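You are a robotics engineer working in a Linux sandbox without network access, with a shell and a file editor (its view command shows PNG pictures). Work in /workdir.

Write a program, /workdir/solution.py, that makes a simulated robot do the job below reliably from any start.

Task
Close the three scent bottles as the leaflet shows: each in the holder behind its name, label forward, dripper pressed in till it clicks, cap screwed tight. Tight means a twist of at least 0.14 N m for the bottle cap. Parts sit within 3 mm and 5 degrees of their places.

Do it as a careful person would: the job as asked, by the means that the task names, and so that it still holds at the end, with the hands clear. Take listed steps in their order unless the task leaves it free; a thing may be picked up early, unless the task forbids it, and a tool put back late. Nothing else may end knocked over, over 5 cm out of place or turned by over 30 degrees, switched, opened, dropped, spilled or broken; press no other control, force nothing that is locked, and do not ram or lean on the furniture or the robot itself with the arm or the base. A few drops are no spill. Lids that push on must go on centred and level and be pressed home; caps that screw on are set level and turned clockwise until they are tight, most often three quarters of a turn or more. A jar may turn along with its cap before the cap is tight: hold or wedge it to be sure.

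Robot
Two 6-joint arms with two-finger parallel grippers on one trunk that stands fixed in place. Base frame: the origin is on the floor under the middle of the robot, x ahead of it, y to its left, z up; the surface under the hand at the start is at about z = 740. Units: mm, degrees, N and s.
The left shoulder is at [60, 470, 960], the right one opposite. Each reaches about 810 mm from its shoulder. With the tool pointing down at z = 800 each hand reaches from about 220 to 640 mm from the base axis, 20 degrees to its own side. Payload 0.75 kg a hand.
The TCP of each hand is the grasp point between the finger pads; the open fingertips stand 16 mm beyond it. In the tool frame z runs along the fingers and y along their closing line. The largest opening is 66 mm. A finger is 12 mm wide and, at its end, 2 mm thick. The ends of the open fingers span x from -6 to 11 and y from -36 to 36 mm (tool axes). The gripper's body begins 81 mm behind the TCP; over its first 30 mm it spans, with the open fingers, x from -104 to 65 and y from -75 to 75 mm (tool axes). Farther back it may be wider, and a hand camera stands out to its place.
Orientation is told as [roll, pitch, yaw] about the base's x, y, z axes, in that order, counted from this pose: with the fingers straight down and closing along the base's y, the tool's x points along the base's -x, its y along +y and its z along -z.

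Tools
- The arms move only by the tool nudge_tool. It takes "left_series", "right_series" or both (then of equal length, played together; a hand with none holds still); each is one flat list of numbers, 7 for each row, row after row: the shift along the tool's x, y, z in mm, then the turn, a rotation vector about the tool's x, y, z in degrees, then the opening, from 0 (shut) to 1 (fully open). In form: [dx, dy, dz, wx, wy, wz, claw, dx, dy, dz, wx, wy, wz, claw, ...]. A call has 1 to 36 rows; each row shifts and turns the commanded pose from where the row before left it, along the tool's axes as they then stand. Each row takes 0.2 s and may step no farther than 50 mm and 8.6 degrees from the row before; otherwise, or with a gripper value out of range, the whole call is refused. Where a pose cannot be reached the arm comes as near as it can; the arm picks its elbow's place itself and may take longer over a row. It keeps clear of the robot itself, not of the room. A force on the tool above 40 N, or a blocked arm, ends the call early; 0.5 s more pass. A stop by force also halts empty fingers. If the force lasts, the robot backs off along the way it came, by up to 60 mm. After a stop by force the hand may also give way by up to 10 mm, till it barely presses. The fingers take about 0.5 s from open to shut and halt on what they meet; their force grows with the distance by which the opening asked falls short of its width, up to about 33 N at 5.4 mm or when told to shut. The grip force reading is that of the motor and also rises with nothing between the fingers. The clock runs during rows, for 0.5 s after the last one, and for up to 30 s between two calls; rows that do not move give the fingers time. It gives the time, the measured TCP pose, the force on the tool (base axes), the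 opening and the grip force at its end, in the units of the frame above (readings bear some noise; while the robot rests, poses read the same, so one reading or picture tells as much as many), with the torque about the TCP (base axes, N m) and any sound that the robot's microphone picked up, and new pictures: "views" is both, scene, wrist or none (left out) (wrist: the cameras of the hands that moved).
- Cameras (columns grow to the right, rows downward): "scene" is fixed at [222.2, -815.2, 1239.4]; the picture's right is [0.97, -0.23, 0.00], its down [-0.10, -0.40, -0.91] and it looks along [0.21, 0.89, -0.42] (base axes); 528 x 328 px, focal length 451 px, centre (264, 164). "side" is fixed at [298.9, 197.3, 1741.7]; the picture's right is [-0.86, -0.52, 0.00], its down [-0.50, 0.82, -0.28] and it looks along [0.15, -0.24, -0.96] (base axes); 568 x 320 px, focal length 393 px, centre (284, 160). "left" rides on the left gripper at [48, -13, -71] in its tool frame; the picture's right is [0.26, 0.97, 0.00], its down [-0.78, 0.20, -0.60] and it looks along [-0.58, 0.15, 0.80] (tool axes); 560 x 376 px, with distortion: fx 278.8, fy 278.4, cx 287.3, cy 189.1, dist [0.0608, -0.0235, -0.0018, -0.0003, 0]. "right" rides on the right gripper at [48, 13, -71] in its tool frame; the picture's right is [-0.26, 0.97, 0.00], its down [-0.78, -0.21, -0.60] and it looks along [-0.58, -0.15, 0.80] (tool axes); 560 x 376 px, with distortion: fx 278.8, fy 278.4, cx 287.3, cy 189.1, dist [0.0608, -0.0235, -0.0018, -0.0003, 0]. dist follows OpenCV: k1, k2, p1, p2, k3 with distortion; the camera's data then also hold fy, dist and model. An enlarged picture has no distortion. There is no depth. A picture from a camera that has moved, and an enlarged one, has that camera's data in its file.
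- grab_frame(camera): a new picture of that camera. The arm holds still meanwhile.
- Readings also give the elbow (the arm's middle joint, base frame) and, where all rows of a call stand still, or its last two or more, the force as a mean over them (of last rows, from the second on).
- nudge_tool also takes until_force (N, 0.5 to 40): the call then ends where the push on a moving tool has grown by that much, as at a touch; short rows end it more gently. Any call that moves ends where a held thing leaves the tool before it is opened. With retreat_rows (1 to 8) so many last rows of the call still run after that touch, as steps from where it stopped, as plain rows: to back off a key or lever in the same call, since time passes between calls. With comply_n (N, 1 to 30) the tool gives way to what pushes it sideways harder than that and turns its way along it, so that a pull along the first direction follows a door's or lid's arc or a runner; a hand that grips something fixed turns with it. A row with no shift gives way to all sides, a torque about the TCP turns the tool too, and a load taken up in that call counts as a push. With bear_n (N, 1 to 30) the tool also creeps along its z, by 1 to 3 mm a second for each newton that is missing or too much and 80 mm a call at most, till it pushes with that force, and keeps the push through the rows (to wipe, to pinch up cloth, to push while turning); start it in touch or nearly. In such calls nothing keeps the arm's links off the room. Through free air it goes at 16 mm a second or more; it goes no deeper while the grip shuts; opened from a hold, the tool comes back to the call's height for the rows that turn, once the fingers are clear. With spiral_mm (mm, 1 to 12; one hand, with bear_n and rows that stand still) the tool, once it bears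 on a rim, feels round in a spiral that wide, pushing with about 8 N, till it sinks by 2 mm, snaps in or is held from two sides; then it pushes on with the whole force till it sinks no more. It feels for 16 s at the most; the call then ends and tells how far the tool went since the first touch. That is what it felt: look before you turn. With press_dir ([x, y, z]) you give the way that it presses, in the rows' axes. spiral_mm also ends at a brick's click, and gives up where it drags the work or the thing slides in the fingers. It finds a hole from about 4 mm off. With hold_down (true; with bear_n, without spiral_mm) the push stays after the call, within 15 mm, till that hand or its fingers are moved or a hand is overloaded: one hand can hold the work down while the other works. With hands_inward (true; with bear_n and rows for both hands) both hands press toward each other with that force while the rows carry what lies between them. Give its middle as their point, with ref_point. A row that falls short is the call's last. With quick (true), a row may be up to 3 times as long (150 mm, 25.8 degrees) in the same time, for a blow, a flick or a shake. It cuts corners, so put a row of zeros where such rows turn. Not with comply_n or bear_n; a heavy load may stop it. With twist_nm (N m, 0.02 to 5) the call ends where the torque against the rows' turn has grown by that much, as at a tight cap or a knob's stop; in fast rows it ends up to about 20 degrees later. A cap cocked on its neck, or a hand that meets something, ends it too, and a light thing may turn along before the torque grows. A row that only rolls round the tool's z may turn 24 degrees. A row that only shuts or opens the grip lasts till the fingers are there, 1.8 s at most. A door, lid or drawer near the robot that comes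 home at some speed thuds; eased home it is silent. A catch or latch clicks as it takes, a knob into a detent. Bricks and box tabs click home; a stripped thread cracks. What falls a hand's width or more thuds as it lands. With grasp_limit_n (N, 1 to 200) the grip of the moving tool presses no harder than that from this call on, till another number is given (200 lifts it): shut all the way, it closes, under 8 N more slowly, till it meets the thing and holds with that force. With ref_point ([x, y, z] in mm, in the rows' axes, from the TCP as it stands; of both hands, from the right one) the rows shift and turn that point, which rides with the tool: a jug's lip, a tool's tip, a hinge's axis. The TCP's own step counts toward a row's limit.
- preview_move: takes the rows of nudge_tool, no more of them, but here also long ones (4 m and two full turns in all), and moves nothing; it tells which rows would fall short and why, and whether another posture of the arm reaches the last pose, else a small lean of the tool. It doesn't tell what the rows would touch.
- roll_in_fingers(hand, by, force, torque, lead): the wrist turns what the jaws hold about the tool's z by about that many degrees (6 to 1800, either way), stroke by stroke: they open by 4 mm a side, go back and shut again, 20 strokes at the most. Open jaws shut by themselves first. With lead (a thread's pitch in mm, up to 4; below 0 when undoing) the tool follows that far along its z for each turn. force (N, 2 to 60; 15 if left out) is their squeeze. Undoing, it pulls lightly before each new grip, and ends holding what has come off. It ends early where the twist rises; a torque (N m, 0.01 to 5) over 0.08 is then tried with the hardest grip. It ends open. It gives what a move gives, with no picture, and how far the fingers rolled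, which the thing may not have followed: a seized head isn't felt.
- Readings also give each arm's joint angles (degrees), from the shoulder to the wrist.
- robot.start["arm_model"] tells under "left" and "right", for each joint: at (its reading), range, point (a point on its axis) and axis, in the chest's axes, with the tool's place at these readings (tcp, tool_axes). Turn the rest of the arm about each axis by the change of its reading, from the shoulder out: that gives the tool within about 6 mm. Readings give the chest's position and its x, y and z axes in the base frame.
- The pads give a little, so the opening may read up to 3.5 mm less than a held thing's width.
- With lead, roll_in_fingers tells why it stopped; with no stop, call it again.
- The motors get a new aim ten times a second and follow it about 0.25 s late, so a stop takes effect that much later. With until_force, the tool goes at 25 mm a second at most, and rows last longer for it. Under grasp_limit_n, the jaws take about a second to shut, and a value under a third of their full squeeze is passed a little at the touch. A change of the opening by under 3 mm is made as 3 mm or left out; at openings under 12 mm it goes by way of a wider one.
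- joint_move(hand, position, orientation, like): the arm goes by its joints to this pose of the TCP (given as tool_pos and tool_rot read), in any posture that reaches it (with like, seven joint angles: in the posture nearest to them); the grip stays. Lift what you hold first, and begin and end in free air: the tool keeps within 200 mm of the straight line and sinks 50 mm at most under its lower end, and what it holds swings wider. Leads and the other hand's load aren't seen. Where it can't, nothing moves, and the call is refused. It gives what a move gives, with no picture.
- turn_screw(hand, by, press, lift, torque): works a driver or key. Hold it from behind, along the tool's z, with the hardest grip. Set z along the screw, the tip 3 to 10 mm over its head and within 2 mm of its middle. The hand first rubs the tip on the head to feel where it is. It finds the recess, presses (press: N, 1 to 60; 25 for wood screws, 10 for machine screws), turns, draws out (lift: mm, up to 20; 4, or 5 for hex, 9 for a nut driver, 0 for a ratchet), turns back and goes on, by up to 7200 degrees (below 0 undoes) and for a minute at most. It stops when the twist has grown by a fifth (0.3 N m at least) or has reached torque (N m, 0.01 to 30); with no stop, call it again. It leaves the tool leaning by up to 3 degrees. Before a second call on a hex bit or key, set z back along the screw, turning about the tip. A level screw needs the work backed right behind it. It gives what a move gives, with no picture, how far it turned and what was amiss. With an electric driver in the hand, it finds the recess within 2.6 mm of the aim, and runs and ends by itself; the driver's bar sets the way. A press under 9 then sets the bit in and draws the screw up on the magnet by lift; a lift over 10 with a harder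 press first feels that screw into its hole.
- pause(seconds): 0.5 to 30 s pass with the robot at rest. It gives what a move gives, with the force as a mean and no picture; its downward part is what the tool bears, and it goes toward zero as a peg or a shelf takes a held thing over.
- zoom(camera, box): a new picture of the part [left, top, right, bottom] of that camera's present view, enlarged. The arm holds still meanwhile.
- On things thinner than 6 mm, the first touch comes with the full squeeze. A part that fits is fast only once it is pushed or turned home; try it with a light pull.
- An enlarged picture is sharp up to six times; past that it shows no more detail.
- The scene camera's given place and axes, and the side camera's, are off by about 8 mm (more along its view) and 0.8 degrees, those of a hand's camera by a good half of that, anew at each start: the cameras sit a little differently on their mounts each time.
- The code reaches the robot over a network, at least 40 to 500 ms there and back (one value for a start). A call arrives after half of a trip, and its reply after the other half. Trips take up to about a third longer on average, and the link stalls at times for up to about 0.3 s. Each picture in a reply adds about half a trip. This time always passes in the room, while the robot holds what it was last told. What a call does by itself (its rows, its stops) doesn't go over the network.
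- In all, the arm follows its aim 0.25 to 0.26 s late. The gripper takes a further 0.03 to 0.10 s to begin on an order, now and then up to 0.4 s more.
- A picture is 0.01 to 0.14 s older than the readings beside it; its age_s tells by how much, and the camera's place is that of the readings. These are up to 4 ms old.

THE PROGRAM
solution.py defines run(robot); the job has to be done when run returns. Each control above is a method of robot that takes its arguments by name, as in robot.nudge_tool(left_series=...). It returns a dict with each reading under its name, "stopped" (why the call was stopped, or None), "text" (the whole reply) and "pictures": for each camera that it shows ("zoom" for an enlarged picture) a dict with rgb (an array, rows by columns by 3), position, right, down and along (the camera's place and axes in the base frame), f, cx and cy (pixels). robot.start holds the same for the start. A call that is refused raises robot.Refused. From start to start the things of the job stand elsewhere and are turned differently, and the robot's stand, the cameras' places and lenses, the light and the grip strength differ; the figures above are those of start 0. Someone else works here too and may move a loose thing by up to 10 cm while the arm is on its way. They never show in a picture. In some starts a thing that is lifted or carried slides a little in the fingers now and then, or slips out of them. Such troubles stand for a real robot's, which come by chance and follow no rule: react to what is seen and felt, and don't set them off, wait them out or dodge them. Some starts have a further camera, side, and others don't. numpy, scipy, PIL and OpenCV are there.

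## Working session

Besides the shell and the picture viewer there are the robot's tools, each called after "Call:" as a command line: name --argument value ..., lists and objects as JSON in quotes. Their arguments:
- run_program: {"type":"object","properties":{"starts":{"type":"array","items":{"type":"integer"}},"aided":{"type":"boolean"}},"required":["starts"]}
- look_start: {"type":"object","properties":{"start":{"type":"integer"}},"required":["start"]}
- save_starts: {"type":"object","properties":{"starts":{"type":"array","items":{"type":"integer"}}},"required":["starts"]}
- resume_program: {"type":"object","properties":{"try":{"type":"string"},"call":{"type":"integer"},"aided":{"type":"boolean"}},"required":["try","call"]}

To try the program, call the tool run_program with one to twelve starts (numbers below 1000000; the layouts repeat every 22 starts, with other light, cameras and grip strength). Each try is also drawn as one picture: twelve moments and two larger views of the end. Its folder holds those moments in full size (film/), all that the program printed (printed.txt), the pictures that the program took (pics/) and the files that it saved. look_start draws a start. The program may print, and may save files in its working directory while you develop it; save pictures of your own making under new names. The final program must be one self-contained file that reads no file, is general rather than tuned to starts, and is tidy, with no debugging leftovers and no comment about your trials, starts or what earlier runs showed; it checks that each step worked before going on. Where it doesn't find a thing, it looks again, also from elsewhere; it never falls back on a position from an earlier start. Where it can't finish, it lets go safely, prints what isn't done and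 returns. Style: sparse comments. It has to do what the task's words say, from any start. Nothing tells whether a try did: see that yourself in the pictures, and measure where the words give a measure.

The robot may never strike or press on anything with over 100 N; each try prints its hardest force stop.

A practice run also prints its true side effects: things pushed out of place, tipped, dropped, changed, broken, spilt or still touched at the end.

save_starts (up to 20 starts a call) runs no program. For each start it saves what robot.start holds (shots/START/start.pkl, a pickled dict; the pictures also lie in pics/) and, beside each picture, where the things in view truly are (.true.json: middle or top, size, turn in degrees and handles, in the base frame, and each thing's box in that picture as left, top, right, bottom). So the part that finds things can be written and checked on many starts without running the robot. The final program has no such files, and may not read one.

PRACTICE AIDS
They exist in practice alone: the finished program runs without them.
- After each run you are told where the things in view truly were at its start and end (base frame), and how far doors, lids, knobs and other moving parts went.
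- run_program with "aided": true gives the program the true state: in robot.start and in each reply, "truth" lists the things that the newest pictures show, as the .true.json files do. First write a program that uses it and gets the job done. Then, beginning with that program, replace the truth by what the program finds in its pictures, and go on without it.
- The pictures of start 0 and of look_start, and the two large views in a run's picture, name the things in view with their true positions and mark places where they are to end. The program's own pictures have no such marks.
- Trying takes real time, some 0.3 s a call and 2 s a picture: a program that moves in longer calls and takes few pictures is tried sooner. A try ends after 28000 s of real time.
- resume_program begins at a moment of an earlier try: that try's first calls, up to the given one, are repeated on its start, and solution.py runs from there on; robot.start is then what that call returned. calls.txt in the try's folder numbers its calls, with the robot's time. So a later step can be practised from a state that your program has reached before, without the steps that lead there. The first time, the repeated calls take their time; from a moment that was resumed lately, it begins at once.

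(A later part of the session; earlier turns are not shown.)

```bash
cd /workdir && cat src/d_arm.py src/e_calib.py
```

```text
# ---------------------------------------------------------------- arms

JOINTS = [0, 1, 3, 4, 5, 6]
STIFFNESS = np.radians(vec(43, 265, 227, 10, 37, 10))
WRIST_TO_TCP, UPPER_ARM, UPPER_ARM_BEND, FOREARM, MAX_OPENING = 200.0, 305.8, 11.23, 300.0, 66.0
TRAVEL_HEIGHT, TOUCH_FORCE = 905.0, 8.5

# How far a joint's command lies from the joint while it turns backwards, and forwards; refined as the arm moves.
LAGS = vec((-0.17, -3.0, -0.84, -0.24, -0.23, -0.22), (0.17, -0.3, -0.07, 0.24, 0.2, 0.22))
LAG_SPREAD = vec(0.12, 1.0, 0.35, 0.2, 0.2, 0.2)
ERROR_SLACK = np.r_[[2.5] * 6, 0.1, 0.15, 0.3, 0.7, 0.7, 0.3, [5.0] * 3, [0.6] * 3, [8.0] * 3, [0.8] * 3]


class Arm:
    """One arm. Poses are true ones; error holds what calibration found between them and the readings."""

    def __init__(self, robot, side):
        self.robot, self.side, self.sign = robot, side, 1 if side == "left" else -1
        start = robot.start
        model = start["arm_model"][side]
        chest = Pose(np.array(start["chest axes"]).T, start["chest position"])
        self.zero = np.array(model["at"])[JOINTS]
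        self.pivots = chest(np.array(model["point"])[JOINTS])
        self.axes = unit(np.array(model["axis"])[JOINTS] @ chest.R.T)
        self.crosses = np.array([np.cross(np.eye(3), axis) for axis in self.axes])
        self.home = chest @ Pose(Rotation.from_matrix(np.array(model["tool_axes"]).T).as_matrix(), model["tcp"])
        self.first_picture = start["pictures"][side]
        self.mount = self.home.inv() @ camera_pose(self.first_picture)
        self.set_error(np.zeros(len(ERROR_SLACK)))
        self.lags = LAGS.copy()
        self.q, self.held, self.grasp, self.clicked = self.zero.copy(), None, None, False
        self.read(start)
        self.command, self.aim = self.q.copy(), self.chain(self.q)[0]
        self.claw, self.lost_aim = min(self.opening / MAX_OPENING, 1.0), True

    # kinematics

    def set_error(self, error):
        self.error = error
        self.base = Pose().turned(error[9:12], self.pivots[1]).shifted(error[12:15])
        self.camera = Pose(turn(error[15:18]) @ self.mount.R, self.mount.p + error[18:21])
        self.shoulder = self.base(self.pivots[1])

    def chain(self, q):
        """The tool's pose as the readings have it, with each joint's pivot and axis."""
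        angle = np.radians(q - self.zero)[:, None, None]
        turns = np.eye(3) + np.sin(angle) * self.crosses + (1 - np.cos(angle)) * (self.crosses @ self.crosses)
        R, p = np.eye(3), np.zeros(3)
        pivots, axes = np.empty((6, 3)), np.empty((6, 3))
        for j in range(6):
            pivots[j], axes[j] = R @ self.pivots[j] + p, R @ self.axes[j]
            R = R @ turns[j]
            p = pivots[j] - R @ self.pivots[j]
        return Pose(R @ self.home.R, R @ self.home.p + p), pivots, axes

    def jacobian(self, q):
        tool, pivots, axes = self.chain(q)
        return np.vstack([np.cross(axes, tool.p - pivots).T, axes.T])

    def weight_torques(self, q):
        tool, pivots, axes = self.chain(q)
        centres = np.array([(pivots[1] + 2 * pivots[2]) / 3, (pivots[2] + pivots[4]) / 2, (pivots[4] + tool.p) / 2])
        return vec(*[np.cross((centres[k:] - pivots[j]).sum(0), -0.008 * UP) @ axes[j]
                     for k, j in enumerate((1, 2, 4))])

    def forward(self, q, torques=None):
        true = q + self.error[:6]
        true[[1, 2, 4]] += self.error[6:9] * (self.weight_torques(q) if torques is None else torques)
        return self.base @ self.chain(true)[0] @ Pose(p=self.error[21:24])

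    def solve(self, pose, q, forward=None):
        q = np.array(q, float)
        for _ in range(25):
            now = (forward or self.forward)(q)
            miss = np.r_[(pose.p - now.p) / 200, np.radians(turn_of(pose.R @ now.R.T))]
            if np.abs(miss).max() < 3e-5:
                return q
            J = self.jacobian(q) / vec(200, 200, 200, 1, 1, 1)[:, None]
            step = np.degrees(np.linalg.solve(J.T @ J + 1e-5 * np.eye(6), J.T @ miss))
            q += step * min(1, 15 / np.abs(step).max())
        raise Trouble(f"the {self.side} arm cannot reach {pose.p.round()}")

    def posture(self, p, R):
        """Joint angles, elbow up and wrist bent down, for tool poses; also the wrist's distance from the shoulder."""
        wrist = p - WRIST_TO_TCP * R[..., 2] - self.shoulder
        span = norm(wrist)
        reach = np.clip(span, 50, UPPER_ARM + FOREARM - 1)
        azimuth, drop = heading_of(wrist), np.degrees(np.arccos(wrist[..., 2] / span))
        upper = drop - np.degrees(np.arccos((reach ** 2 + UPPER_ARM ** 2 - FOREARM ** 2) / (2 * reach * UPPER_ARM)))
        fore = drop + np.degrees(np.arccos((reach ** 2 + FOREARM ** 2 - UPPER_ARM ** 2) / (2 * reach * FOREARM)))
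        W = np.swapaxes(tool_axes(azimuth, 180 - fore), -1, -2) @ R
        roll, spin = heading_of(W[..., 2]), np.degrees(np.arctan2(W[..., 2, 1], -W[..., 2, 0]))
        pitch = np.degrees(np.arccos(np.clip(W[..., 2, 2], -1, 1)))
        shoulder = upper - UPPER_ARM_BEND
        q = np.stack([-self.sign * azimuth, shoulder, fore - shoulder, -self.sign * roll, pitch, -self.sign * spin], -1)
        return q - self.error[:6], span

    def strain(self, p, R):
        """How awkward tool poses are for the arm: 0 at ease, infinite out of its range."""
        q, span = self.posture(p, R)
        limits = ((span, 535, 597), (span, 300, 230), (q[..., 1], 62, 69.5), (np.abs(q[..., 3]), 50, 100),
                  (q[..., 4], 40, 7), (q[..., 4], 100, 122), (np.abs(q[..., 5]), 90, 168))
        shares = np.array([ramp(value, easy, limit) for value, easy, limit in limits])
        return np.where(shares.max(0) < 1, (2 * shares ** 2 + 4 * shares ** 6).sum(0), np.inf)

    # readings and rows

    def read(self, reply):
        self.reply = reply
        turned = Rotation.from_euler("xyz", reply[self.side + "_tool_rot"], degrees=True).as_matrix()
        told = Pose(turned @ TOOL_DOWN, reply[self.side + "_tool_pos"])
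        q = np.array(reply[self.side + "_joint angles"])[JOINTS]
        J = self.jacobian(q) / vec(1, 1, 1, 0.004, 0.004, 0.004)[:, None]
        now = self.chain(q)[0]
        miss = np.r_[told.p - now.p, np.radians(turn_of(told.R @ now.R.T)) / 0.004]
        self.q = q + np.degrees(np.linalg.solve(J.T @ J + 4e3 * np.eye(6), J.T @ miss))
        self.opening, self.grip = reply[self.side + "_opening"], reply[self.side + "_finger_force"]
        self.force = np.array(reply[self.side + "_wrist_force"], float)
        self.torque = np.array(reply[self.side + "_wrist_torque"], float)
        for sound in re.findall("snap|click|pop", str(reply.get("heard"))):
            self.clicked = sound != "pop"

    @property
    def pose(self):
        return self.forward(self.q)

    @property
    def attitude(self):
        """Heading and tilt of the tool."""
        R = self.pose.R
        heading = self.pose.yaw
        return heading, float(np.degrees(np.arctan2(R[:, 2] @ turn(UP * heading)[:, 0], -R[2, 2])))

    def call(self, control, **arguments):
        try:
            return getattr(self.robot, control)(**arguments)
        except self.robot.Refused as refusal:
            raise Trouble(f"{control} was refused: {refusal}") from refusal

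    def send(self, commands, still=0, **options):
        """Play joint commands as rows, one or more for each. Returns why the call stopped, or None."""
        if self.lost_aim:
            self.regain_aim()
        rows, aims = [], []
        aim = self.aim
        for command in commands:
            target = self.chain(command)[0]
            shift, twist = target.p - aim.p, turn_of(aim.R.T @ target.R)
            n = int(max(norm(shift) / 45, norm(twist) / 8)) + 1
            for _ in range(n):
                rows.append([*(aim.R.T @ shift / n), *(twist / n), self.claw])
                aim = Pose(aim.R @ turn(twist / n), aim.p + shift / n)
                aims.append((aim, command))
        rows += [[0] * 6 + [self.claw]] * still
        aims += [(aim, commands[-1] if len(commands) else self.command)] * still
        for i in range(0, len(rows), 36):
            series = [float(x) for row in rows[i:i + 36] for x in row]
            self.read(self.call("nudge_tool", **{self.side + "_series": series}, **options))
            self.aim, self.command = aims[min(i + 36, len(rows)) - 1]
            if self.reply["stopped"] or "out of reach" in self.reply["text"]:
                self.command, self.aim, self.lost_aim = self.q.copy(), self.chain(self.q)[0], True
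                return self.reply["stopped"] or ("out of reach" if i + 36 < len(rows) else None)
        return None

    def regain_aim(self):
        """Make the commanded pose a known one again: one that holds the arm where it is."""
        command = self.q + self.band(self.q).mean(0)
        aim = self.chain(command)[0]
        angles = Rotation.from_matrix(aim.R @ TOOL_DOWN).as_euler("xyz", degrees=True)
        with suppress(Trouble):
            self.read(self.call("joint_move", hand=self.side, position=aim.p.tolist(), orientation=angles.tolist(),
                                like=list(self.reply[self.side + "_joint angles"])))
            self.command, self.aim, self.lost_aim = command, aim, False

    def band(self, q):
        """The lowest and highest commands, counted from the joints, at which friction holds them still."""
        load = 1.5 if self.held and self.held.kind == "bottle" else 0.0
        return self.lags * vec(1, self.weight_torques(q)[0] / 9, 1, 1, 1, 1) + self.give(q, UP * load)

    def give(self, q, force=(0, 0, 0), torque=(0, 0, 0)):
        """The joint offsets that make the tool exert this force and torque."""
        return self.jacobian(q).T @ np.r_[np.array(force) / 1000, torque] / STIFFNESS

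    def follow(self, poses, force=(0, 0, 0), learn=True, **options):
        """Go through the poses, a row each, leading every joint by its friction lag."""
        if self.lost_aim:
            self.regain_aim()
        path = [self.q]
        for pose in poses:
            path.append(self.solve(pose, path[-1]))
        lead, commands = self.command - self.q, []
        for before, q in zip(path, path[1:]):
            low, high = self.band(q)
            lead = np.clip(lead, low, high)
            lead += (np.where(q > before, high, low) - lead) * np.clip(np.abs(q - before) / 0.06, 0, 1)
            commands.append(q + lead + self.give(q, force))
        stopped = self.send(commands, **options)
        if learn and not self.lost_aim and len(path) > 3:
            way = vec(-1, 1)[:, None]
            moved = (way * (path[-1] - path[-4]) > 0.15) & (way * (self.q - path[0]) > 1)
            lags = self.lags + 0.25 * moved * (self.command - self.q - self.band(self.q))
            self.lags = np.clip(lags, LAGS - LAG_SPREAD, LAGS + LAG_SPREAD)
        return stopped

    def miss(self, target, point=(0, 0, 0)):
        now, point = self.pose, np.array(point, float)
        return target(point) - now(point), turn_of(target.R @ now.R.T)

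    def correct(self, target, point=(0, 0, 0), gain=(0.8, 0.8, 0.6)):
        """One step of feedback towards a pose close by."""
        if self.lost_aim:
            self.regain_aim()
        now = self.pose
        shift, twist = self.miss(target, point)
        twist = 0.5 * twist * np.clip(1 - 0.4 / (norm(twist) + 1e-6), 0, 1)
        step = self.solve(now.turned(twist, now(np.array(point, float))).shifted(shift * gain), self.q) - self.q
        way = np.sign(step)
        command = self.command + step
        slack = way * (self.q + np.choose(step > 0, self.band(self.q)) - command)
        if abs(step[0]) > 0.012:
            command[0] += way[0] * max(slack[0] + abs(step[0]) - 0.035, 0)
        if abs(step[1]) > 0.09:
            command[1] += way[1] * np.clip(slack[1] - 0.3, 0, 0.7)
        self.check(self.send([command]))

    def settle(self, target, point, level, height, degrees, tries=14):
        """Correct till a point of the tool is within the tolerances, which widen with each try."""
        for attempt in range(tries):
            shift, twist = self.miss(target, point)
            if max(norm(shift[:2]) / level, abs(shift[2]) / height, norm(twist) / degrees) < 1 + attempt / tries:
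                note("settled", attempt, shift, twist)
                return
            if self.force[2] > 14:
                raise Trouble(f"the {self.side} hand has met something")
            self.correct(target, point)
        note("unsettled", shift, twist)

    def check(self, stopped):
        if stopped:
            raise Trouble(f"the {self.side} arm was stopped: {stopped}")

    def line(self, target, speed=30.0, start=None):
        """Poses on the straight way to a target, easing in and out."""
        start = start or self.pose
        shift, twist = target.p - start.p, turn_of(target.R @ start.R.T)
        n = int(1.5 * max(norm(shift) / speed, 4 * norm(twist) / speed)) + 2
        return [Pose(turn(twist * s) @ start.R, start.p + shift * s) for s in eased(n)]

    def move(self, target, speed=30.0):
        self.check(self.follow(self.line(target, speed)))

    def lift(self, target, speed=8.0):
        """Move up to a pose, and on till the arm no longer hangs below it."""
        self.move(target, speed)
        for _ in range(6):
            if self.miss(target)[0][2] < 3.5:
                break
            note("short", self.miss(target)[0])
            self.correct(target, gain=(0.5, 0.5, 1))

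    def lower(self, target, point, entry=0.0, until=-6.0, tolerance=0.35):
        """Creep down the vertical through a pose till the tool bears on something, or is until above the pose.

        It waits just above the entry till it is in line. Returns how far above the pose it ends."""
        before, waits = np.inf, 0
        for _ in range(90):
            shift = self.miss(target, point)[0]
            gap = -shift[2]
            trace(shift, self.force[2])
            if gap < until + 0.7 or (before - gap < 0.35 and self.force[2] > TOUCH_FORCE):
                break
            step = 3.0 if gap < entry - 3 else np.clip(gap - max(entry + 2, until), 1.3, 3)
            if -0.2 < gap - entry < 3 and norm(shift[:2]) > tolerance * (1 + waits / 8):
                step, waits = 0.5 * (gap - entry - 2), waits + 1
            before = gap
            self.correct(target.shifted(UP * (gap - step)), point, (0.8, 0.8, 1))
        note("lower", traced())
        return gap

    def relax(self, push):
        """Stay in place with the motors pushing down by this much."""
        return self.send([self.q + self.band(self.q).mean(0) + self.give(self.q, -UP * push)])

    def route(self, start, target, speed=35.0):
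        """Poses from start to target: the tip goes straight and the wrist's joints turn evenly."""
        (q0, _), (q1, _) = self.posture(start.p, start.R), self.posture(target.p, target.R)
        q0, q1 = self.solve(start, q0), self.solve(target, q1)
        n = int(1.5 * max(norm(target.p - start.p), 4 * np.abs(q1 - q0).max()) / speed) + 2
        poses = []
        for s in eased(n)[:-1]:
            q, p = q0 + s * (q1 - q0), start.p + s * (target.p - start.p)
            for _ in range(4):
                R = self.forward(q).R
                pose = self.pulled_in(Pose(R, p), 595)
                q[:3] = self.posture(pose.p, R)[0][:3]
            poses.append(pose)
        return poses + [target]

    def raised(self, pose, height):
        return self.pulled_in(pose.shifted(UP * max(height - pose.p[2], 0)), 598)

    def travel(self, target, height=TRAVEL_HEIGHT):
        """Take the hand up, over everything and down to a pose."""
        if self.pose.p[2] < height - 12:
            self.move(self.raised(self.pose, height), 15)
            self.regain_aim()
        over = self.raised(target, height)
        down = self.line(target, 20, over) if target.p[2] < height else []
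        self.check(self.follow(self.route(self.pose, over, 40) + down))

    def pulled_in(self, pose, span):
        """The pose, drawn level towards the shoulder as far as needed to bring the wrist within a span."""
        wrist = pose.p - WRIST_TO_TCP * pose.R[:, 2] - self.shoulder
        excess = norm(wrist[:2]) - np.sqrt(max(span ** 2 - wrist[2] ** 2, 1))
        return pose.shifted(-max(excess, 0) * unit(wrist * vec(1, 1, 0)))

    def set_opening(self, millimetres, **options):
        claw = float(np.clip(millimetres / MAX_OPENING, 0, 1))
        if abs(claw - self.claw) > 0.01 or abs(self.opening - millimetres) > 3:
            self.claw = claw
            self.send([], still=2, **options)

    # pictures

    def finger_solids(self):
        pose = self.pose
        return [pose(part) for part in finger_parts(self.opening)]

    def snap(self, region=None):
        """A picture of the hand's camera; enlarged to the given points, if any."""
        self.read(self.robot.pause(seconds=0.5))
        pose = self.pose @ self.camera
        if region is None:
            picture = self.call("grab_frame", camera=self.side)["pictures"][self.side]
        else:
            whole = View(self.first_picture, pose)
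            uv = np.clip(whole.project(region), 0, whole.size)
            half = np.maximum((uv.max(0) - uv.min(0)) / 2, whole.size / 10)
            centre = np.clip((uv.max(0) + uv.min(0)) / 2, half, whole.size - half)
            frame = [int(round(x)) for x in (*(centre - half), *(centre + half))]
            picture = self.call("zoom", camera=self.side, box=frame)["pictures"]["zoom"]
        view = View(picture, pose, screens=self.finger_solids())
        view.arm, view.q, view.opening = self, self.q, self.opening
        return view


# ---------------------------------------------------------------- calibration on the holder

def plane_grid(x, y, z, step):
    X, Y = np.meshgrid(np.arange(x[0], x[1], step), np.arange(y[0], y[1], step), indexing="ij")
    return np.stack([X, Y, np.full(X.shape, float(z))], -1)


def tag_masks(image):
    r, g, b = np.moveaxis(image / (image.sum(-1, keepdims=True) + 30), -1, 0)
    return [(g - r > 0.04) & (g - b > 0.04), (b - r > 0.08) & (b - g > 0.01), (r - g > 0.2) & (g - b < 0.09)]


def spot_holder(view, orders, x=(350, 700), y=(-330, 280), yaws=range(-20, 21, 4)):
    """Search for the row of three name tags. Returns score, colour order, pose and apparent scale."""
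    grid = plane_grid(x, y, TABLE + HOLDER_HEIGHT, 2.0)
    masks = [mask.astype(np.float32) for mask in tag_masks(sample(view.image, view.project(grid)))]
    dx, dy = np.meshgrid(np.arange(-20, 21) * 2.0, np.arange(-24, 25) * 2.0, indexing="ij")
    best = (0.0, None, None, 1.0)
    for yaw, scale in itertools.product(yaws, (0.9, 1.0, 1.1)):
        R = turn(UP * yaw)
        across, along = np.abs(dx * R[0, 0] + dy * R[1, 0]) / scale, np.abs(dx * R[0, 1] + dy * R[1, 1]) / scale
        inside, near = (across < 11) & (along < 33), (across < 18) & (along < 40)
        kernel = (np.where(inside, 1, -1.0 * near) / inside.sum()).astype(np.float32)
        fits = [np.clip(cv2.filter2D(mask, -1, kernel, borderType=cv2.BORDER_CONSTANT), -0.2, 1) for mask in masks]
        pitch = np.round(R[:2, 1] * POCKET_PITCH * scale / 2).astype(int)
        for order in orders:
            score = sum(np.roll(fits[scent], pitch * (slot - 1), (0, 1)) for slot, scent in enumerate(order))
            if score.max() > best[0]:
                tag = grid[np.unravel_index(score.argmax(), score.shape)]
                best = (float(score.max()), order, Pose(R, tag + R @ vec(TAG_AHEAD, 0, -HOLDER_HEIGHT)), scale)
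    return best


def fit_fingers(views):
    """Where the open fingertips are in the camera's own axes, from pictures with changing background."""
    arm, opening = views[0].arm, views[0].opening
    view = View(arm.first_picture, arm.mount)
    view.image = np.mean([v.image for v in views], 0)
    share = np.linspace(0.12, 0.88, 12)[:, None]
    lines = [(edge + vec(0, opening / 2, 0)) * vec(1, side, 1) for side in (-1, 1) for edge in FINGER_EDGES]
    points = np.vstack([a + share * (b - a) for a, b in lines])
    ahead = points + np.repeat([unit(b - a) for a, b in lines], len(share), 0)
    inside = np.repeat([vec(2, side * (opening / 2 + 2), 0) for side in (-1, 1)], 3 * len(share), 0)

    def outward():
        normal = unit(view.project(ahead) - view.project(points))[:, ::-1] * vec(1, -1)
        return normal * np.sign(((view.project(points) - view.project(inside)) * normal).sum(1))[:, None]

    def place(x):
        view.pose = Pose(turn(x[:3]) @ arm.mount.R, arm.mount.p + x[3:])

    grey = cv2.GaussianBlur(np.log(view.image[..., 0] + 20), (0, 0), 1.5)
    shifts = box(np.arange(-20, 21, 1.5), np.arange(-14, 15, 1.0), np.arange(-22, 23, 1.5))
    uv, normal = view.project(points[::2] - shifts[:, None]), outward()[::2]
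    contrast = np.minimum(sample(grey, uv + 3 * normal) - sample(grey, uv - 3 * normal), 0.6).mean(1)
    x = np.r_[0, 0, 0, shifts[contrast.argmax()]]
    for reach in (6, 4, 3, 2):
        place(x)
        uv, normal = view.project(points), outward()
        offset, clear = find_edges(view, uv, normal, np.tile(DARK, (len(uv), 1)), reach)

        def residual(x):
            place(x)
            return np.r_[(((view.project(points) - uv) * normal).sum(1) - offset) * clear, 1.5 * x[:3]]

        x = least_squares(residual, x, loss="soft_l1", f_scale=0.3).x
    place(x)
    tips = np.array([[3.5, -opening / 2, 16], [3.5, opening / 2, 16]])
    return tips, view.pose.inv()(tips), view.pose


def guess_camera(view, holder, order):
    """A first guess of a camera's pose from the name tags in its picture, or None."""
    x, y = holder.pose.p[:2]
    score, _, seen, scale = spot_holder(view, [order], (x - 140, x + 70), (y - 200, y + 200),
                                        holder.pose.yaw + np.arange(-9, 10, 3))
    if score < 0.9:
        return None
    top, local = UP * HOLDER_HEIGHT, seen.inv() @ view.pose
    return holder.pose @ Pose(local.R, top + (local.p - top) / scale)


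def locate_camera(wide, close, pose, mount, holder):
    """The camera's pose in the holder's axes, from a wide and an enlarged picture; None if it is unclear."""
    for view, reaches in ((wide, (6, 5, 4)), (wide, (3, 2, 1.5)), (close, (2, 1.5, 1, 0.7))):
        view.pose, view.slack = pose, vec(5, 5, 5, 20, 20, 20)
        view.screens = [(pose @ mount.inv())(part) for part in finger_parts(view.opening)]
        adjust([view], [holder], reaches)
        pose = view.pose
    return holder.pose.inv() @ pose if holder.match > 0.55 and holder.seen > 110 else None


def calibrate(arms, sights, fingers, holder):
    """Fit both arms' errors, and the holder's place, to camera poses measured against the holder."""
    n = len(ERROR_SLACK)
    centre = UP * HOLDER_HEIGHT
    torques = [view.arm.weight_torques(view.q) for view, _ in sights]

    def residual(x):
        placed = standing(x[0], x[1], TABLE, x[2]).inv()
        out = []
        for k, arm in enumerate(arms):
            arm.set_error(x[3 + k * n:3 + (k + 1) * n])
            tips, measured, _ = fingers[arm.side]
            out += [arm.error / ERROR_SLACK, (arm.camera.inv()(tips) - measured).ravel() / 0.2]
        for (view, measured), torque in zip(sights, torques):
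            camera = placed @ view.arm.forward(view.q, torque) @ view.arm.camera
            out += [(camera.inv()(centre) - measured.inv()(centre)) / 0.4, turn_of(camera.R @ measured.R.T) / 0.12]
        return np.concatenate(out)

    x = np.r_[holder.pose.p[:2], holder.pose.yaw, np.concatenate([arm.error for arm in arms])]
    scale, weights = np.r_[5, 5, 1, ERROR_SLACK, ERROR_SLACK], np.ones(len(residual(x)))
    for soft in (1e3, 1e3, 12, 6, 4, 3, 3, 3):
        now = residual(x)
        weights[-6 * len(sights):] = 1 / np.sqrt(1 + (now[-6 * len(sights):] / soft) ** 2)
        slopes = np.array([(residual(x + 0.01 * step) - now) / 0.01 for step in np.diag(scale)])
        x = x - scale * np.linalg.lstsq((slopes * weights).T, now * weights, rcond=None)[0]
    misses = residual(x)[-6 * len(sights):].reshape(-1, 6)
    holder.pose = standing(x[0], x[1], TABLE, x[2])
    return np.sqrt((misses ** 2).mean(1))
```

```bash
cd /workdir && cat src/e_find.py; cat dev/lib.py dev/dbg.py dev/full.py dev/ed.py dev/n.sh dev/cap1.py dev/mc2.py dev/slip.py dev/r1.py dev/res.py 2>/dev/null; ls dev src
```

```text
# ---------------------------------------------------------------- finding the parts

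LABEL_HUES = vec(49, 23, -130)


class Sighting:
    """A wide view, with its colours taken relative to the table's."""

    def __init__(self, view, holder):
        self.view = view
        self.clear = (~view.mask(view.screens, 3)).astype(np.float32)
        y = holder.pose.p[1]
        table = plane_grid((260, 660), (y - 300, y + 300), TABLE, 6)
        logs = np.log(view.image + 8)
        samples, shown = self.pick(logs, table)
        tone = logs - np.median(samples[shown] if shown.any() else logs.reshape(-1, 3), 0)
        light, cool, green = tone.mean(-1), tone[..., 2] - tone[..., 0], tone[..., 1] - tone[..., 0]
        self.tones = np.dstack([light, cool, green])
        wood = ramp(np.abs(cool), 0.26, 0.16) * ramp(np.abs(green), 0.14, 0.09) * ramp(light, -1.0, -0.8)
        self.classes = {
            "bottle": ramp(light, -0.25, -0.5) * ramp(green, -0.08, -0.2),
            "cap": ramp(light, -0.45, -0.75) * ramp(cool, -0.15, 0.05) * ramp(green, 0.7, 0.5),
            "dripper": ramp(light, -0.6, -0.35) * ramp(cool, 0.15, 0.3) * ramp(cool, 1.1, 0.85),
            "table": np.maximum(wood, ramp(cool, 0.95, 1.15) * ramp(light, -0.5, -0.3))}

    def pick(self, image, points, clear=None):
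        """The picture's values at some points, and which of them it shows."""
        uv = self.view.project(points)
        shown = (sample(self.clear if clear is None else clear, uv) > 0.9) & (self.view.depth(points) > 20)
        return sample(image, uv), shown

    def unhidden(self, body, blockers):
        """Where in the picture neither the fingers nor nearer things hide a body."""
        nearer = [s for b in blockers if self.view.depth(b.centre) < self.view.depth(body.centre) for s in b.solids()]
        return self.clear * ~self.view.mask(nearer, 1)


def agreement(sightings, kind, points):
    """The share of the pictures that show a kind's colour at the points."""
    votes, count = 0.0, 0.3
    for sighting in sightings:
        values, shown = sighting.pick(sighting.classes[kind], points)
        weight = shown * np.minimum(1, (380 / norm(points - sighting.view.pose.p)) ** 2)
        votes, count = votes + values * weight, count + weight
    return votes / count


def hot_spots(sightings, kind, heights, radius, x, y):
    """Places where the pictures agree on a patch of a kind's colour, the clearest first."""
    step = 3.0
    maps = [agreement(sightings, kind, plane_grid(x, y, TABLE + height, step)) for height in heights]
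    share = np.prod(maps, 0) ** (1 / len(maps))
    patch, around = (ndimage.gaussian_filter(share, size * radius / step) for size in (0.3, 2))
    score = patch - 0.8 * around
    peaks = np.argwhere((score == ndimage.maximum_filter(score, int(2.4 * radius / step))) & (score > 0.2))
    return [vec(x[0], y[0]) + step * peak for peak in sorted(peaks, key=lambda peak: -score[tuple(peak)])]


def fit_part(part, sightings, slack, blockers, reaches):
    """Fit a part to the nearest pictures that show it."""
    views = [s.view for s in sightings if s.pick(s.clear, part.centre[None])[1][0]]
    views = sorted(views, key=lambda view: norm(view.pose.p - part.centre))[:6]
    poses = [view.pose for view in views]
    for view in views:
        view.slack = vec(0, 0, 0, 1, 1, 1)
    part.loosen(slack)
    adjust(views, [part], reaches, blockers)
    for view, pose in zip(views, poses):
        view.pose, view.slack = pose, np.zeros(6)


def read_label(bottle, sightings, blockers):
    """Add what the pictures show of the four faces, and turn the bottle's axes so that the label is on the -x one.

    While no label has been seen, the least seen face takes its place."""
    white = box((-20,), (-9, -3, 3, 9), (43.5, 47.7, 52))
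    coloured = box((-20,), (-12, -10, 10, 12), (31, 35, 61, 65))
    for sighting in sightings:
        view, clear = sighting.view, sighting.unhidden(bottle, blockers)
        for face in range(4):
            pose = bottle.pose @ standing(0, 0, 0, 90 * face)
            ray = view.pose.p - pose(white.mean(0))
            facing = unit(ray) @ -pose.R[:, 0]
            (middle, a), (bands, b) = (sighting.pick(sighting.tones, pose(p), clear) for p in (white, coloured))
            if facing > 0.2 and min(a.mean(), b.mean()) > 0.4:
                whiteness = (ramp(middle[a, 0], -0.8, -0.4) * ramp(middle[a, 1], -0.1, 0.2)).mean()
                weight = a.mean() * min(1.0, facing * view.focal[0] / norm(ray)) ** 2
                bottle.faces[face] += weight * np.r_[1, whiteness, np.median(bands[b, 1:], 0)]
    seen, whiteness = bottle.faces[:, 0], bottle.faces[:, 1]
    misses = np.abs(wrap(heading_of(bottle.faces[:, 2:])[:, None] - LABEL_HUES))
    labelled = whiteness / (seen + 0.04) * ramp(misses.min(1), 45, 25)
    face = labelled.argmax() if labelled.max() > 0.45 else (seen - whiteness).argmin()
    note("label", labelled, seen, bottle.faces[face, 2:] / max(seen[face], 1e-6))
    bottle.pose, bottle.faces = bottle.pose @ standing(0, 0, 0, 90 * face), np.roll(bottle.faces, -face, 0)
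    bottle.scent = int(misses[face].argmin()) if labelled.max() > 0.45 else None
    bottle.shape = bottle_shape(bottle.scent)


PROBES = {"bottle": ((15, 50, 85), 17), "cap": ((8, 22), 14), "dripper": ((15,), 9)}
LYING_PROBES = {"bottle": (12, 28), "cap": (8, 22), "dripper": (11,)}


def find_seated(kind, seat, sightings, known):
    """The part of a kind that the pictures show at a seat, if any."""
    part = Part(kind, seat)
    fit_part(part, sightings, (0, 0, 0, 1.5, 1.5, 2), known, (4, 3, 2, 1.5))
    colour = agreement(sightings, kind, part.pose(np.outer(PROBES[kind][0], UP))).mean()
    note("seat", kind, desc(part.pose), part.match, colour)
    return part if part.match > 0.5 and colour > 0.4 else None


def rest_poses(kind, place, leans, shifts=(0,)):
    """Starting poses for a fit: each lean, turned every way that looks different."""
    poses = []
    for lean in leans:
        headings = range(0, 360, 30) if lean % 180 else (0, 30, 60) if kind == "bottle" else (0,)
        poses += [resting(kind, place, heading, lean).shifted(shift * turn(UP * heading)[:, 0])
                  for heading in headings for shift in shifts]
    return poses


def fit_resting(kind, poses, sightings, blockers, coarse):
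    """The part that fits best, of those started from some poses on the table."""
    tried = [Part(kind, pose) for pose in poses]
    for count, turning, doubt, reaches in ((len(tried), 15, 8, coarse), (6, 15, 8, coarse), (3, 5, 3, (2, 1.5, 1))):
        tried = tried[:count]
        for part in tried:
            fit_part(part, sightings, (0, 0, turning * part.sided, doubt, doubt, 1), blockers, reaches)
        tried.sort(key=lambda part: -part.match)
    return tried[0]


def find_parts(kind, count, sightings, x, y, known, fallen):
    """What may be parts of a kind on the table, apart from the known things, the likeliest first."""
    heights, radius = PROBES[kind]
    found = []

    def spots(heights, taken):
        return [spot for spot in hot_spots(sightings, kind, heights, radius, x, y)
                if not any(body.covers(spot, radius / 2) for body in taken)]

    def add(poses, blockers, rank):
        part = fit_resting(kind, poses, sightings, blockers, radius * vec(0.6, 0.4, 0.25, 0.2))
        part.match *= ramp(agreement(sightings, kind, part.pose(np.outer(heights, UP))).mean(), 0.2, 0.5)
        part.match -= 0.04 * max(rank + 1 - count, 0)
        found.append(part)

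    guesses = [Part(kind, standing(*spot)) for spot in spots(heights, known)[:count + 4]]
    for rank, guess in enumerate(guesses):
        later = guesses[rank + 1:count] if kind == "bottle" and not fallen else []
        add(rest_poses(kind, guess.pose.p, (0,)), known + found + later, rank)
    sure = [part for part in found if part.match > 0.7]
    if fallen and len(sure) < count:
        shifts = (-36, -12, 12, 36) if kind == "bottle" else (0,)
        for rank, spot in enumerate(spots(LYING_PROBES[kind], known + sure)[:2 * (count - len(sure)) + 2]):
            add(rest_poses(kind, spot, LEANS[kind][1:2], shifts), known + sure, rank)
    best = []
    for part in sorted(found, key=lambda part: -part.match):
        if part.match > (0.3 if fallen else 0.45) and not any(b.covers(part.centre, radius / 2) for b in known + best):
            best.append(part)
    note(kind, *[f"{p.centre[:2].round()}{p.pose.lean:.0f}:{p.match:.2f}" + "!" * (p not in best) for p in found])
    return best


def find_mouth(cap, sightings, blockers):
    """Turn a cap's pose end for end if the pictures show that its dark, open end is the other one."""
    shades = []
    for end, outward in ((0.0, -1), (CAP.height, 1)):
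        ratios = []
        for sighting in sightings:
            view, clear = sighting.view, sighting.unhidden(cap, blockers)
            (inner, a), (rim, b) = (sighting.pick(view.image, cap.pose(ring(r, end)), clear) for r in (8, 13.2))
            facing = outward * unit(view.pose.p - cap.pose(UP * end)) @ cap.pose.R[:, 2]
            if facing > 0.2 and min(a.mean(), b.mean()) > 0.6:
                ratios.append((np.median(inner[a]) + 4) / (np.median(rim[b]) + 4))
        shades.append(min(ratios, default=0.52))
    note("mouth", shades)
    if shades[1] < shades[0]:
        cap.pose = cap.pose.turned(180 * cap.pose.R[:, 0], cap.centre)


class Relief:
    """Heights of everything that stands about, on a grid."""
    STEP, X, Y = 4.0, (100, 900), (-800, 800)
    BASE_FRONT, BASE_TOP = 205.0, 840.0

    def __init__(self, sightings, known):
        """The ground is raised wherever no picture shows the table through it, known things aside."""
        grid = plane_grid(self.X, self.Y, TABLE, 2 * self.STEP)
        points = grid[:, :, None] + np.arange(0, 260, 12.0)[:, None] * UP
        solids = [solid for body in known for solid in body.solids()]
        votes = []
        for sighting in sightings:
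            clear = sighting.clear * ~sighting.view.mask(solids, 4)
            values, shown = sighting.pick(sighting.classes["table"], points, clear)
            votes.append((values, shown & (norm(points - sighting.view.pose.p) < 700)))
        bare = sum(((values - 0.5) * shown)[..., 0] for values, shown in votes) > -0.01
        on_table = ndimage.binary_opening(bare, np.ones((7, 7))) | (grid[..., 0] < 640)
        table, count = 0.0, 0.0
        for sighting, (values, shown) in zip(sightings, votes):
            eye = sighting.view.pose.p
            ends = eye + (points - eye) * ((eye[2] - TABLE) / np.maximum(eye[2] - points[..., 2:], 1))
            i, j = np.moveaxis(self.cells(ends) // 2, -1, 0)
            table, count = table + values * shown * on_table[i, j], count + shown
        filled = np.cumprod((table < 0.2 * count + 0.01)[..., 1:], -1).sum(-1) * (count[..., 1] > 0)
        filled = ndimage.grey_opening(filled * (grid[..., 0] > self.BASE_FRONT + 40), 3)
        heights = np.where(grid[..., 0] < self.BASE_FRONT, self.BASE_TOP, TABLE + 12.0 * (filled + (filled > 0)))
        self.heights = np.kron(heights, np.ones((2, 2)))

    def cells(self, points):
        index = np.round((points[..., :2] - vec(self.X[0], self.Y[0])) / self.STEP).astype(int)
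        return np.clip(index, 0, (vec(np.ptp(self.X), np.ptp(self.Y)) / self.STEP).astype(int) - 1)


import sys,pickle,time
sys.path.insert(0,'/workdir/dev')
exec(open('/workdir/dev/core.py').read()); exec(open('/workdir/dev/dbg.py').read())
from mont import mont
def show(ims,cols,scale=1,out='/tmp/m.png'): cv2.imwrite(out,mont([i[...,::-1] for i in ims],cols,scale))
class Stub: pass
def load(s,run='017'):
    L=pickle.load(open(f'/workdir/runs/{run}_start{s}/log.pkl','rb'))
    c=restore(Stub(),f'/workdir/runs/{run}_start{s}/state81.pkl')
    c.holder.shape=holder_shape(c.order);vs=[undump(d) for d in L['views']]
    for v in vs: v.arm=c.arms[v.side=='right']
    import os
    if os.path.exists(f'/workdir/runs/{run}_start{s}/recal.pkl'):
        E,R,p=pickle.load(open(f'/workdir/runs/{run}_start{s}/recal.pkl','rb'));c.holder.pose=Pose(R,p)
        for a,e in zip(c.arms,E): a.set_error(e)
        for v in vs:
            t=v.arm.forward(v.q);v.pose=t@v.arm.camera;v.screens=[t(x) for x in finger_parts(v.opening)]
    T={(t['name'],tuple(np.round(np.array(t['centre'])/8))):t for t in L['truth']}
    return c,vs,L,list(T.values())
import pickle, time, traceback
np.set_printoptions(precision=2, suppress=True, linewidth=220)
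REC = []
CLOCK = [0.0, 0]
LOG=[]
def note(*a):
    import io;f=io.StringIO();_note(f,*a);open('notes.txt','a').write(f.getvalue())
def _note(f,*a):
    print(f"[{CLOCK[0]:.0f}s #{CLOCK[1]}]", *[round(float(x), 2) if isinstance(x, (float, np.floating)) else x for x in a],file=f)
class Tap:
    def __init__(s, robot):
        s._r = robot; s.start = robot.start; s.Refused = robot.Refused; s.truth = robot.start.get('truth')
    def __getattr__(s, name):
        f = getattr(s._r, name)
        def call(**kw):
            try: r = f(**kw)
            except s.Refused as e: note('REFUSED', name, e); raise
            CLOCK[1] += 1
            if 'time_s' in r: CLOCK[0] = r['time_s']
            if r.get('truth'): s.truth = r['truth']
            REC.append((name, kw, {k: v for k, v in r.items() if k != 'pictures'}, {c: {k: v for k, v in p.items() if k != 'rgb'} for c, p in (r.get('pictures') or {}).items()}))
            known = ('time_s', 'left_', 'right_', 'chest', 'left joints', 'right joints', 'taken', 'stops so far')
            extra = [l for l in r['text'].split('\n') if not l.startswith(known)]
            if extra and name not in ('zoom', 'grab_frame'): note('TEXT', name, extra)
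            return r
        return call
def save(**kw):
    pickle.dump(dict(rec=REC, **kw), open('log.pkl', 'wb'))
def dump(v, tag=''):
    return dict(tag=tag, side=v.arm.side, q=v.q, opening=v.opening, R=v.pose.R, p=v.pose.p, screens=v.screens,
                pic=dict(rgb=v.rgb, f=v.focal[0], fy=v.focal[1], cx=v.centre[0], cy=v.centre[1], dist=v.dist))
def undump(d):
    v = View(d['pic'], Pose(d['R'], d['p']), screens=d['screens']); v.tag, v.side, v.q, v.opening = d['tag'], d['side'], d['q'], d['opening']
    return v
def things(robot, name):
    out = {}
    for p in robot.start['truth'] if isinstance(robot.start['truth'], list) else []:
        if name in p['name']: out[tuple(p['centre'])] = p
    return list(out.values())
class Pk(pickle.Pickler):
    def persistent_id(s, o):
        if isinstance(o, Tap): return ('robot',)
        if isinstance(o, type) and o.__name__ in globals() and globals()[o.__name__] is o and o.__module__ == Pose.__module__: return ('class', o.__name__)
        for n in ('CAP', 'DRIPPER'):
            if o is globals()[n]: return ('class', n)
    def reducer_override(s, o):
        if type(o).__name__ == 'View':
            return (object.__new__, (type(o),), {k: v for k, v in o.__dict__.items() if k != 'image'})
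        return NotImplemented
def checkpoint(obj):
    Pk(open(f'state{CLOCK[1]}.pkl', 'wb')).dump((CLOCK, obj)); note('CHECKPOINT')
def restore(robot, path):
    class Up(pickle.Unpickler):
        def persistent_load(s, i): return robot if i[0] == 'robot' else globals()[i[1]]
    clock, obj = Up(open(path, 'rb')).load(); CLOCK[:] = clock
    return obj
View.__getattr__ = lambda s, n: s.__dict__.setdefault('image', cv2.GaussianBlur(s.rgb.astype(np.float32), (0, 0), 0.7)) if n == 'image' else object.__getattribute__(s, n)
def overlay(v,bodies,k=1):
    im=cv2.resize(np.ascontiguousarray(v.rgb),None,fx=k,fy=k,interpolation=cv2.INTER_CUBIC)
    for b in bodies:
        f=outline_samples(v,b,v.covers(bodies))
        if f is None: continue
        for u in v.project(f[0]): cv2.circle(im,tuple(np.round(((u+.5)*k-.5)*8).astype(int)),5,(0,255,255),-1,cv2.LINE_AA,3)
    return im
def shot(views,bodies,tag=''):
    ims=[overlay(v,bodies) for v in views]; h=max(i.shape[0] for i in ims)
    cv2.imwrite(f'v{CLOCK[1]:04d}{tag}.jpg',np.hstack([np.pad(i,((0,h-i.shape[0]),(0,0),(0,0))) for i in ims])[...,::-1],[1,90])
def truth(robot,name):
    return [(t['centre'],t['yaw'],t['tilt']) for t in robot.truth or [] if name in t['name']]
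def desc(P): return f'{P.p.round(2)} yaw {P.yaw:.2f} lean {P.R[:2,2].__mul__(57.3).round(2)}'
KEPT=[]
def keep(S): KEPT.append([dump(s.view,'survey') for s in S])
TR=[]
def trace(x,f=None): TR.append(str(int(round(100*x))) if f is None else f'{x[0]:.1f},{x[1]:.1f},{-x[2]:.1f}/{f:.0f}')
def traced():
    t=' '.join(TR);TR.clear();return t
_run=run
def run(robot):
    robot=Tap(robot)
    try: _run(robot)
    except Exception: print(traceback.format_exc()[-900:])
    print('end',CLOCK)
    save(kept=KEPT)
def sub(path, old, new, n=1):
    s=open(path).read(); assert s.count(old)>=1, (path, old); assert n!=1 or s.count(old)==1,(path,old,s.count(old))
    open(path,'w').write(s.replace(old,new))
def between(path, a, b, new):
    s=open(path).read(); i=s.index(a); j=s.index(b,i) if b else len(s)
    open(path,'w').write(s[:i]+new+s[j:])
#!/bin/bash
grep -v CHECKPOINT /workdir/runs/$1/notes.txt | awk -F'[#\\]]' -v a=$2 -v b=$3 '$2>=a && $2<=b' | cut -c1-${4:-230}
exec(open('/workdir/dev/lib.py').read())
note=lambda *a:None
cell=restore(Stub(),'/workdir/runs/029_start12/state1303.pkl').cell
for p in cell.parts: print(p.kind,p.pose.p,p.slot,p.home)
cap=[p for p in cell.parts if not p.home][0]
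def draw(cell):
    h=np.clip((Obstacles(cell.relief,cell.others()).ceilings[...,0]-TABLE)*1.6,0,255).astype(np.uint8)[::-1,::-1]
    return cv2.applyColorMap(cv2.resize(h,None,fx=3,fy=3,interpolation=0),cv2.COLORMAP_TURBO)
cv2.imwrite('/tmp/m.png',draw(cell))
G=GRIPS['cap']
def best(pose,g,ob):
    c=grasp_costs(cell.arms,ob,pose,g);a,t,h=cheapest(c);return round(float(c.min()),1),cell.arms[a].side,g.tilts[t],wrap(HEADINGS[h]),int(np.isfinite(c).sum())
ob=Obstacles(cell.relief,cell.others(cap))
for pose in (cap.pose,standing(682,-281)):
  print(pose.p)
  for h in (9,15,21):
    for o in (46,40):
        print(h,o,best(pose,G._replace(height=h,opening=o,tilts=np.arange(-20,71,5.)),ob))
exec(open('/workdir/dev/lib.py').read())
import glob
note=lambda *a:None
rng=np.random.default_rng(0);out=[]
for run in sorted(glob.glob('/workdir/runs/027_start*')):
    L=open(run+'/notes.txt').read().split('\n');ck=None;seen=[]
    for l in L:
        if 'CHECKPOINT' in l: ck=int(re.search(r'#(\d+)',l)[1])
        if '] MOVE' in l:
            kind=l.split()[3];p=np.array(re.search(r'MOVE \w+ \[(.*?)\]',l)[1].split(),float)
            cell=restore(Stub(),f'{run}/state{ck}.pkl').cell
            if cell.relief is None: continue
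            part=min(cell.parts,key=lambda q:norm(q.pose.p-p))
            ob=Obstacles(cell.relief,cell.others(part));n=0
            for _ in range(60):
                a=rng.uniform(0,2*np.pi);q=p+rng.uniform(55,100)*vec(np.cos(a),np.sin(a),0);q[2]=TABLE
                i,j=np.moveaxis(ob.cells(q+np.vstack([ring(r,0) for r in(3,10,FOOTPRINTS[kind]+5)])),-1,0)
                if (ob.ceilings[i,j,0]>TABLE+5).any(): continue
                c=grasp_costs(cell.arms,ob,standing(*q),GRIPS[kind]).min()
                out.append((kind,*q[:2],q[1]-cell.holder.pose.p[1],c));n+=1
                if n==8: break
pickle.dump(out,open('/tmp/mc2.pkl','wb'))
im=np.full((700,1000,3),255,np.uint8)
for k,x,y,dy,c in out:
    col=(0,170,0) if c<6 else (255,160,0) if c<np.inf else (255,0,0)
    cv2.putText(im,k[0],(int(500-dy),int(850-x)),0,0.45,col,1)
cv2.rectangle(im,(500-108,850-572),(500+108,850-486),(0,0,0))
for x in range(200,800,100): cv2.putText(im,str(x),(5,850-x),0,0.5,(0,0,0))
cv2.imwrite('/tmp/m.png',im[...,::-1])
for k in KINDS:
    c=np.array([o[-1] for o in out if o[0]==k]);print(k,len(c),'inf',np.isinf(c).mean(),'>6',(c>6).mean())
RNG=np.random.default_rng()
DROPS={'bottle':1,'dripper':1,'cap':1}
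_follow=Arm.follow
_carry=Worker.carry
def follow_drop(self,poses,*a,**k):
    if not getattr(self,'drop',False) or len(poses)<16 or not self.held: return _follow(self,poses,*a,**k)
    self.drop=False
    n=int(RNG.integers(2,len(poses)));claw=self.claw
    real=self.robot.nudge_tool
    path=[self.q]
    for pose in poses[:n+1]: path.append(self.solve(pose,path[-1]))
    cmds=[q+(self.command-self.q) for q in path[1:]]
    cut=max(len(cmds)-4,0)
    if cut: self.send(cmds[:cut])
    def tap(**kw):
        s=kw[self.side+'_series']
        for i in range(max(len(s)//7-2,0),len(s)//7): s[7*i+6]=min((self.opening+14)/66,1)
        return real(**kw)
    self.robot.__dict__['nudge_tool']=tap
    try: self.send(cmds[cut:])
    finally: del self.robot.__dict__['nudge_tool']
    note('DROPPED',self.held.kind,n,len(poses),(self.pose@self.grasp).p)
    self.send([],still=5);self.lost_aim=True
    return 'the held thing left the tool (practice)'
def carry_drop(self,arm,*a,**k):
    kind=arm.held.kind
    if DROPS[kind]>0 and RNG.random()<DROP_P: DROPS[kind]-=1;arm.drop=True
    return _carry(self,arm,*a,**k)
DROP_P=0.35
_hover=Worker.hover;FAULTS=[1]
def hover_fault(self,arm,goal,bottle=None):
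    _hover(self,arm,goal,bottle)
    if FAULTS[0] and RNG.random()<0.1: FAULTS[0]=0;raise Trouble('practice fault')
Worker.hover=hover_fault
Arm.follow=follow_drop;Worker.carry=carry_drop
STATE='/workdir/runs/025_start115/state466.pkl'
def BODY(w):
    for kind in KINDS[:1]: w.work(kind)
    report(w.cell)
def run(robot):
    robot=Tap(robot);w=restore(robot,STATE)
    for a in w.cell.arms: a.__dict__.setdefault('clicked',False)
    try: BODY(w)
    except Exception: print(traceback.format_exc()[-900:])
    print('end',CLOCK);save(kept=KEPT)
dev:
an6.py
an7.py
base0.py
build.py
cal1.py
cal2.py
cap1.py
col0.py
core.py
cover.py
dbg.py
det0.py
det1.py
drop0.py
ed.py
fall0.py
fall1.py
fall2.py
fall3.py
fall4.py
final.py
final_out.py
fing0.py
fing1.py
fing2.py
fit0.py
fit1.py
full.py
grip1.py
grip2.py
gripset.pkl
gripset.py
hand0.py
hand1.py
hold0.py
jump.py
kin0.py
lag0.py
lag1.py
lag2.py
lib.py
m.png
m2.png
mc1.py
mc2.py
mont.py
n.sh
plan0.py
pnp.pkl
pnp0.py
r1.py
rec.py
rel.py
res.py
sag.py
seat1.py
shapefit.py
slip.py
stat.py
t1.py
t2.py
t3.py
t4.py
t5.py
t6.py
t7.py
t8.py
t9.py
under.py
vis0.py
x1.py

src:
a_base.py
b_shapes.py
c_view.py
d_arm.py
e_calib.py
e_find.py
f_cell.py
g_plan.py
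h_work.py
```

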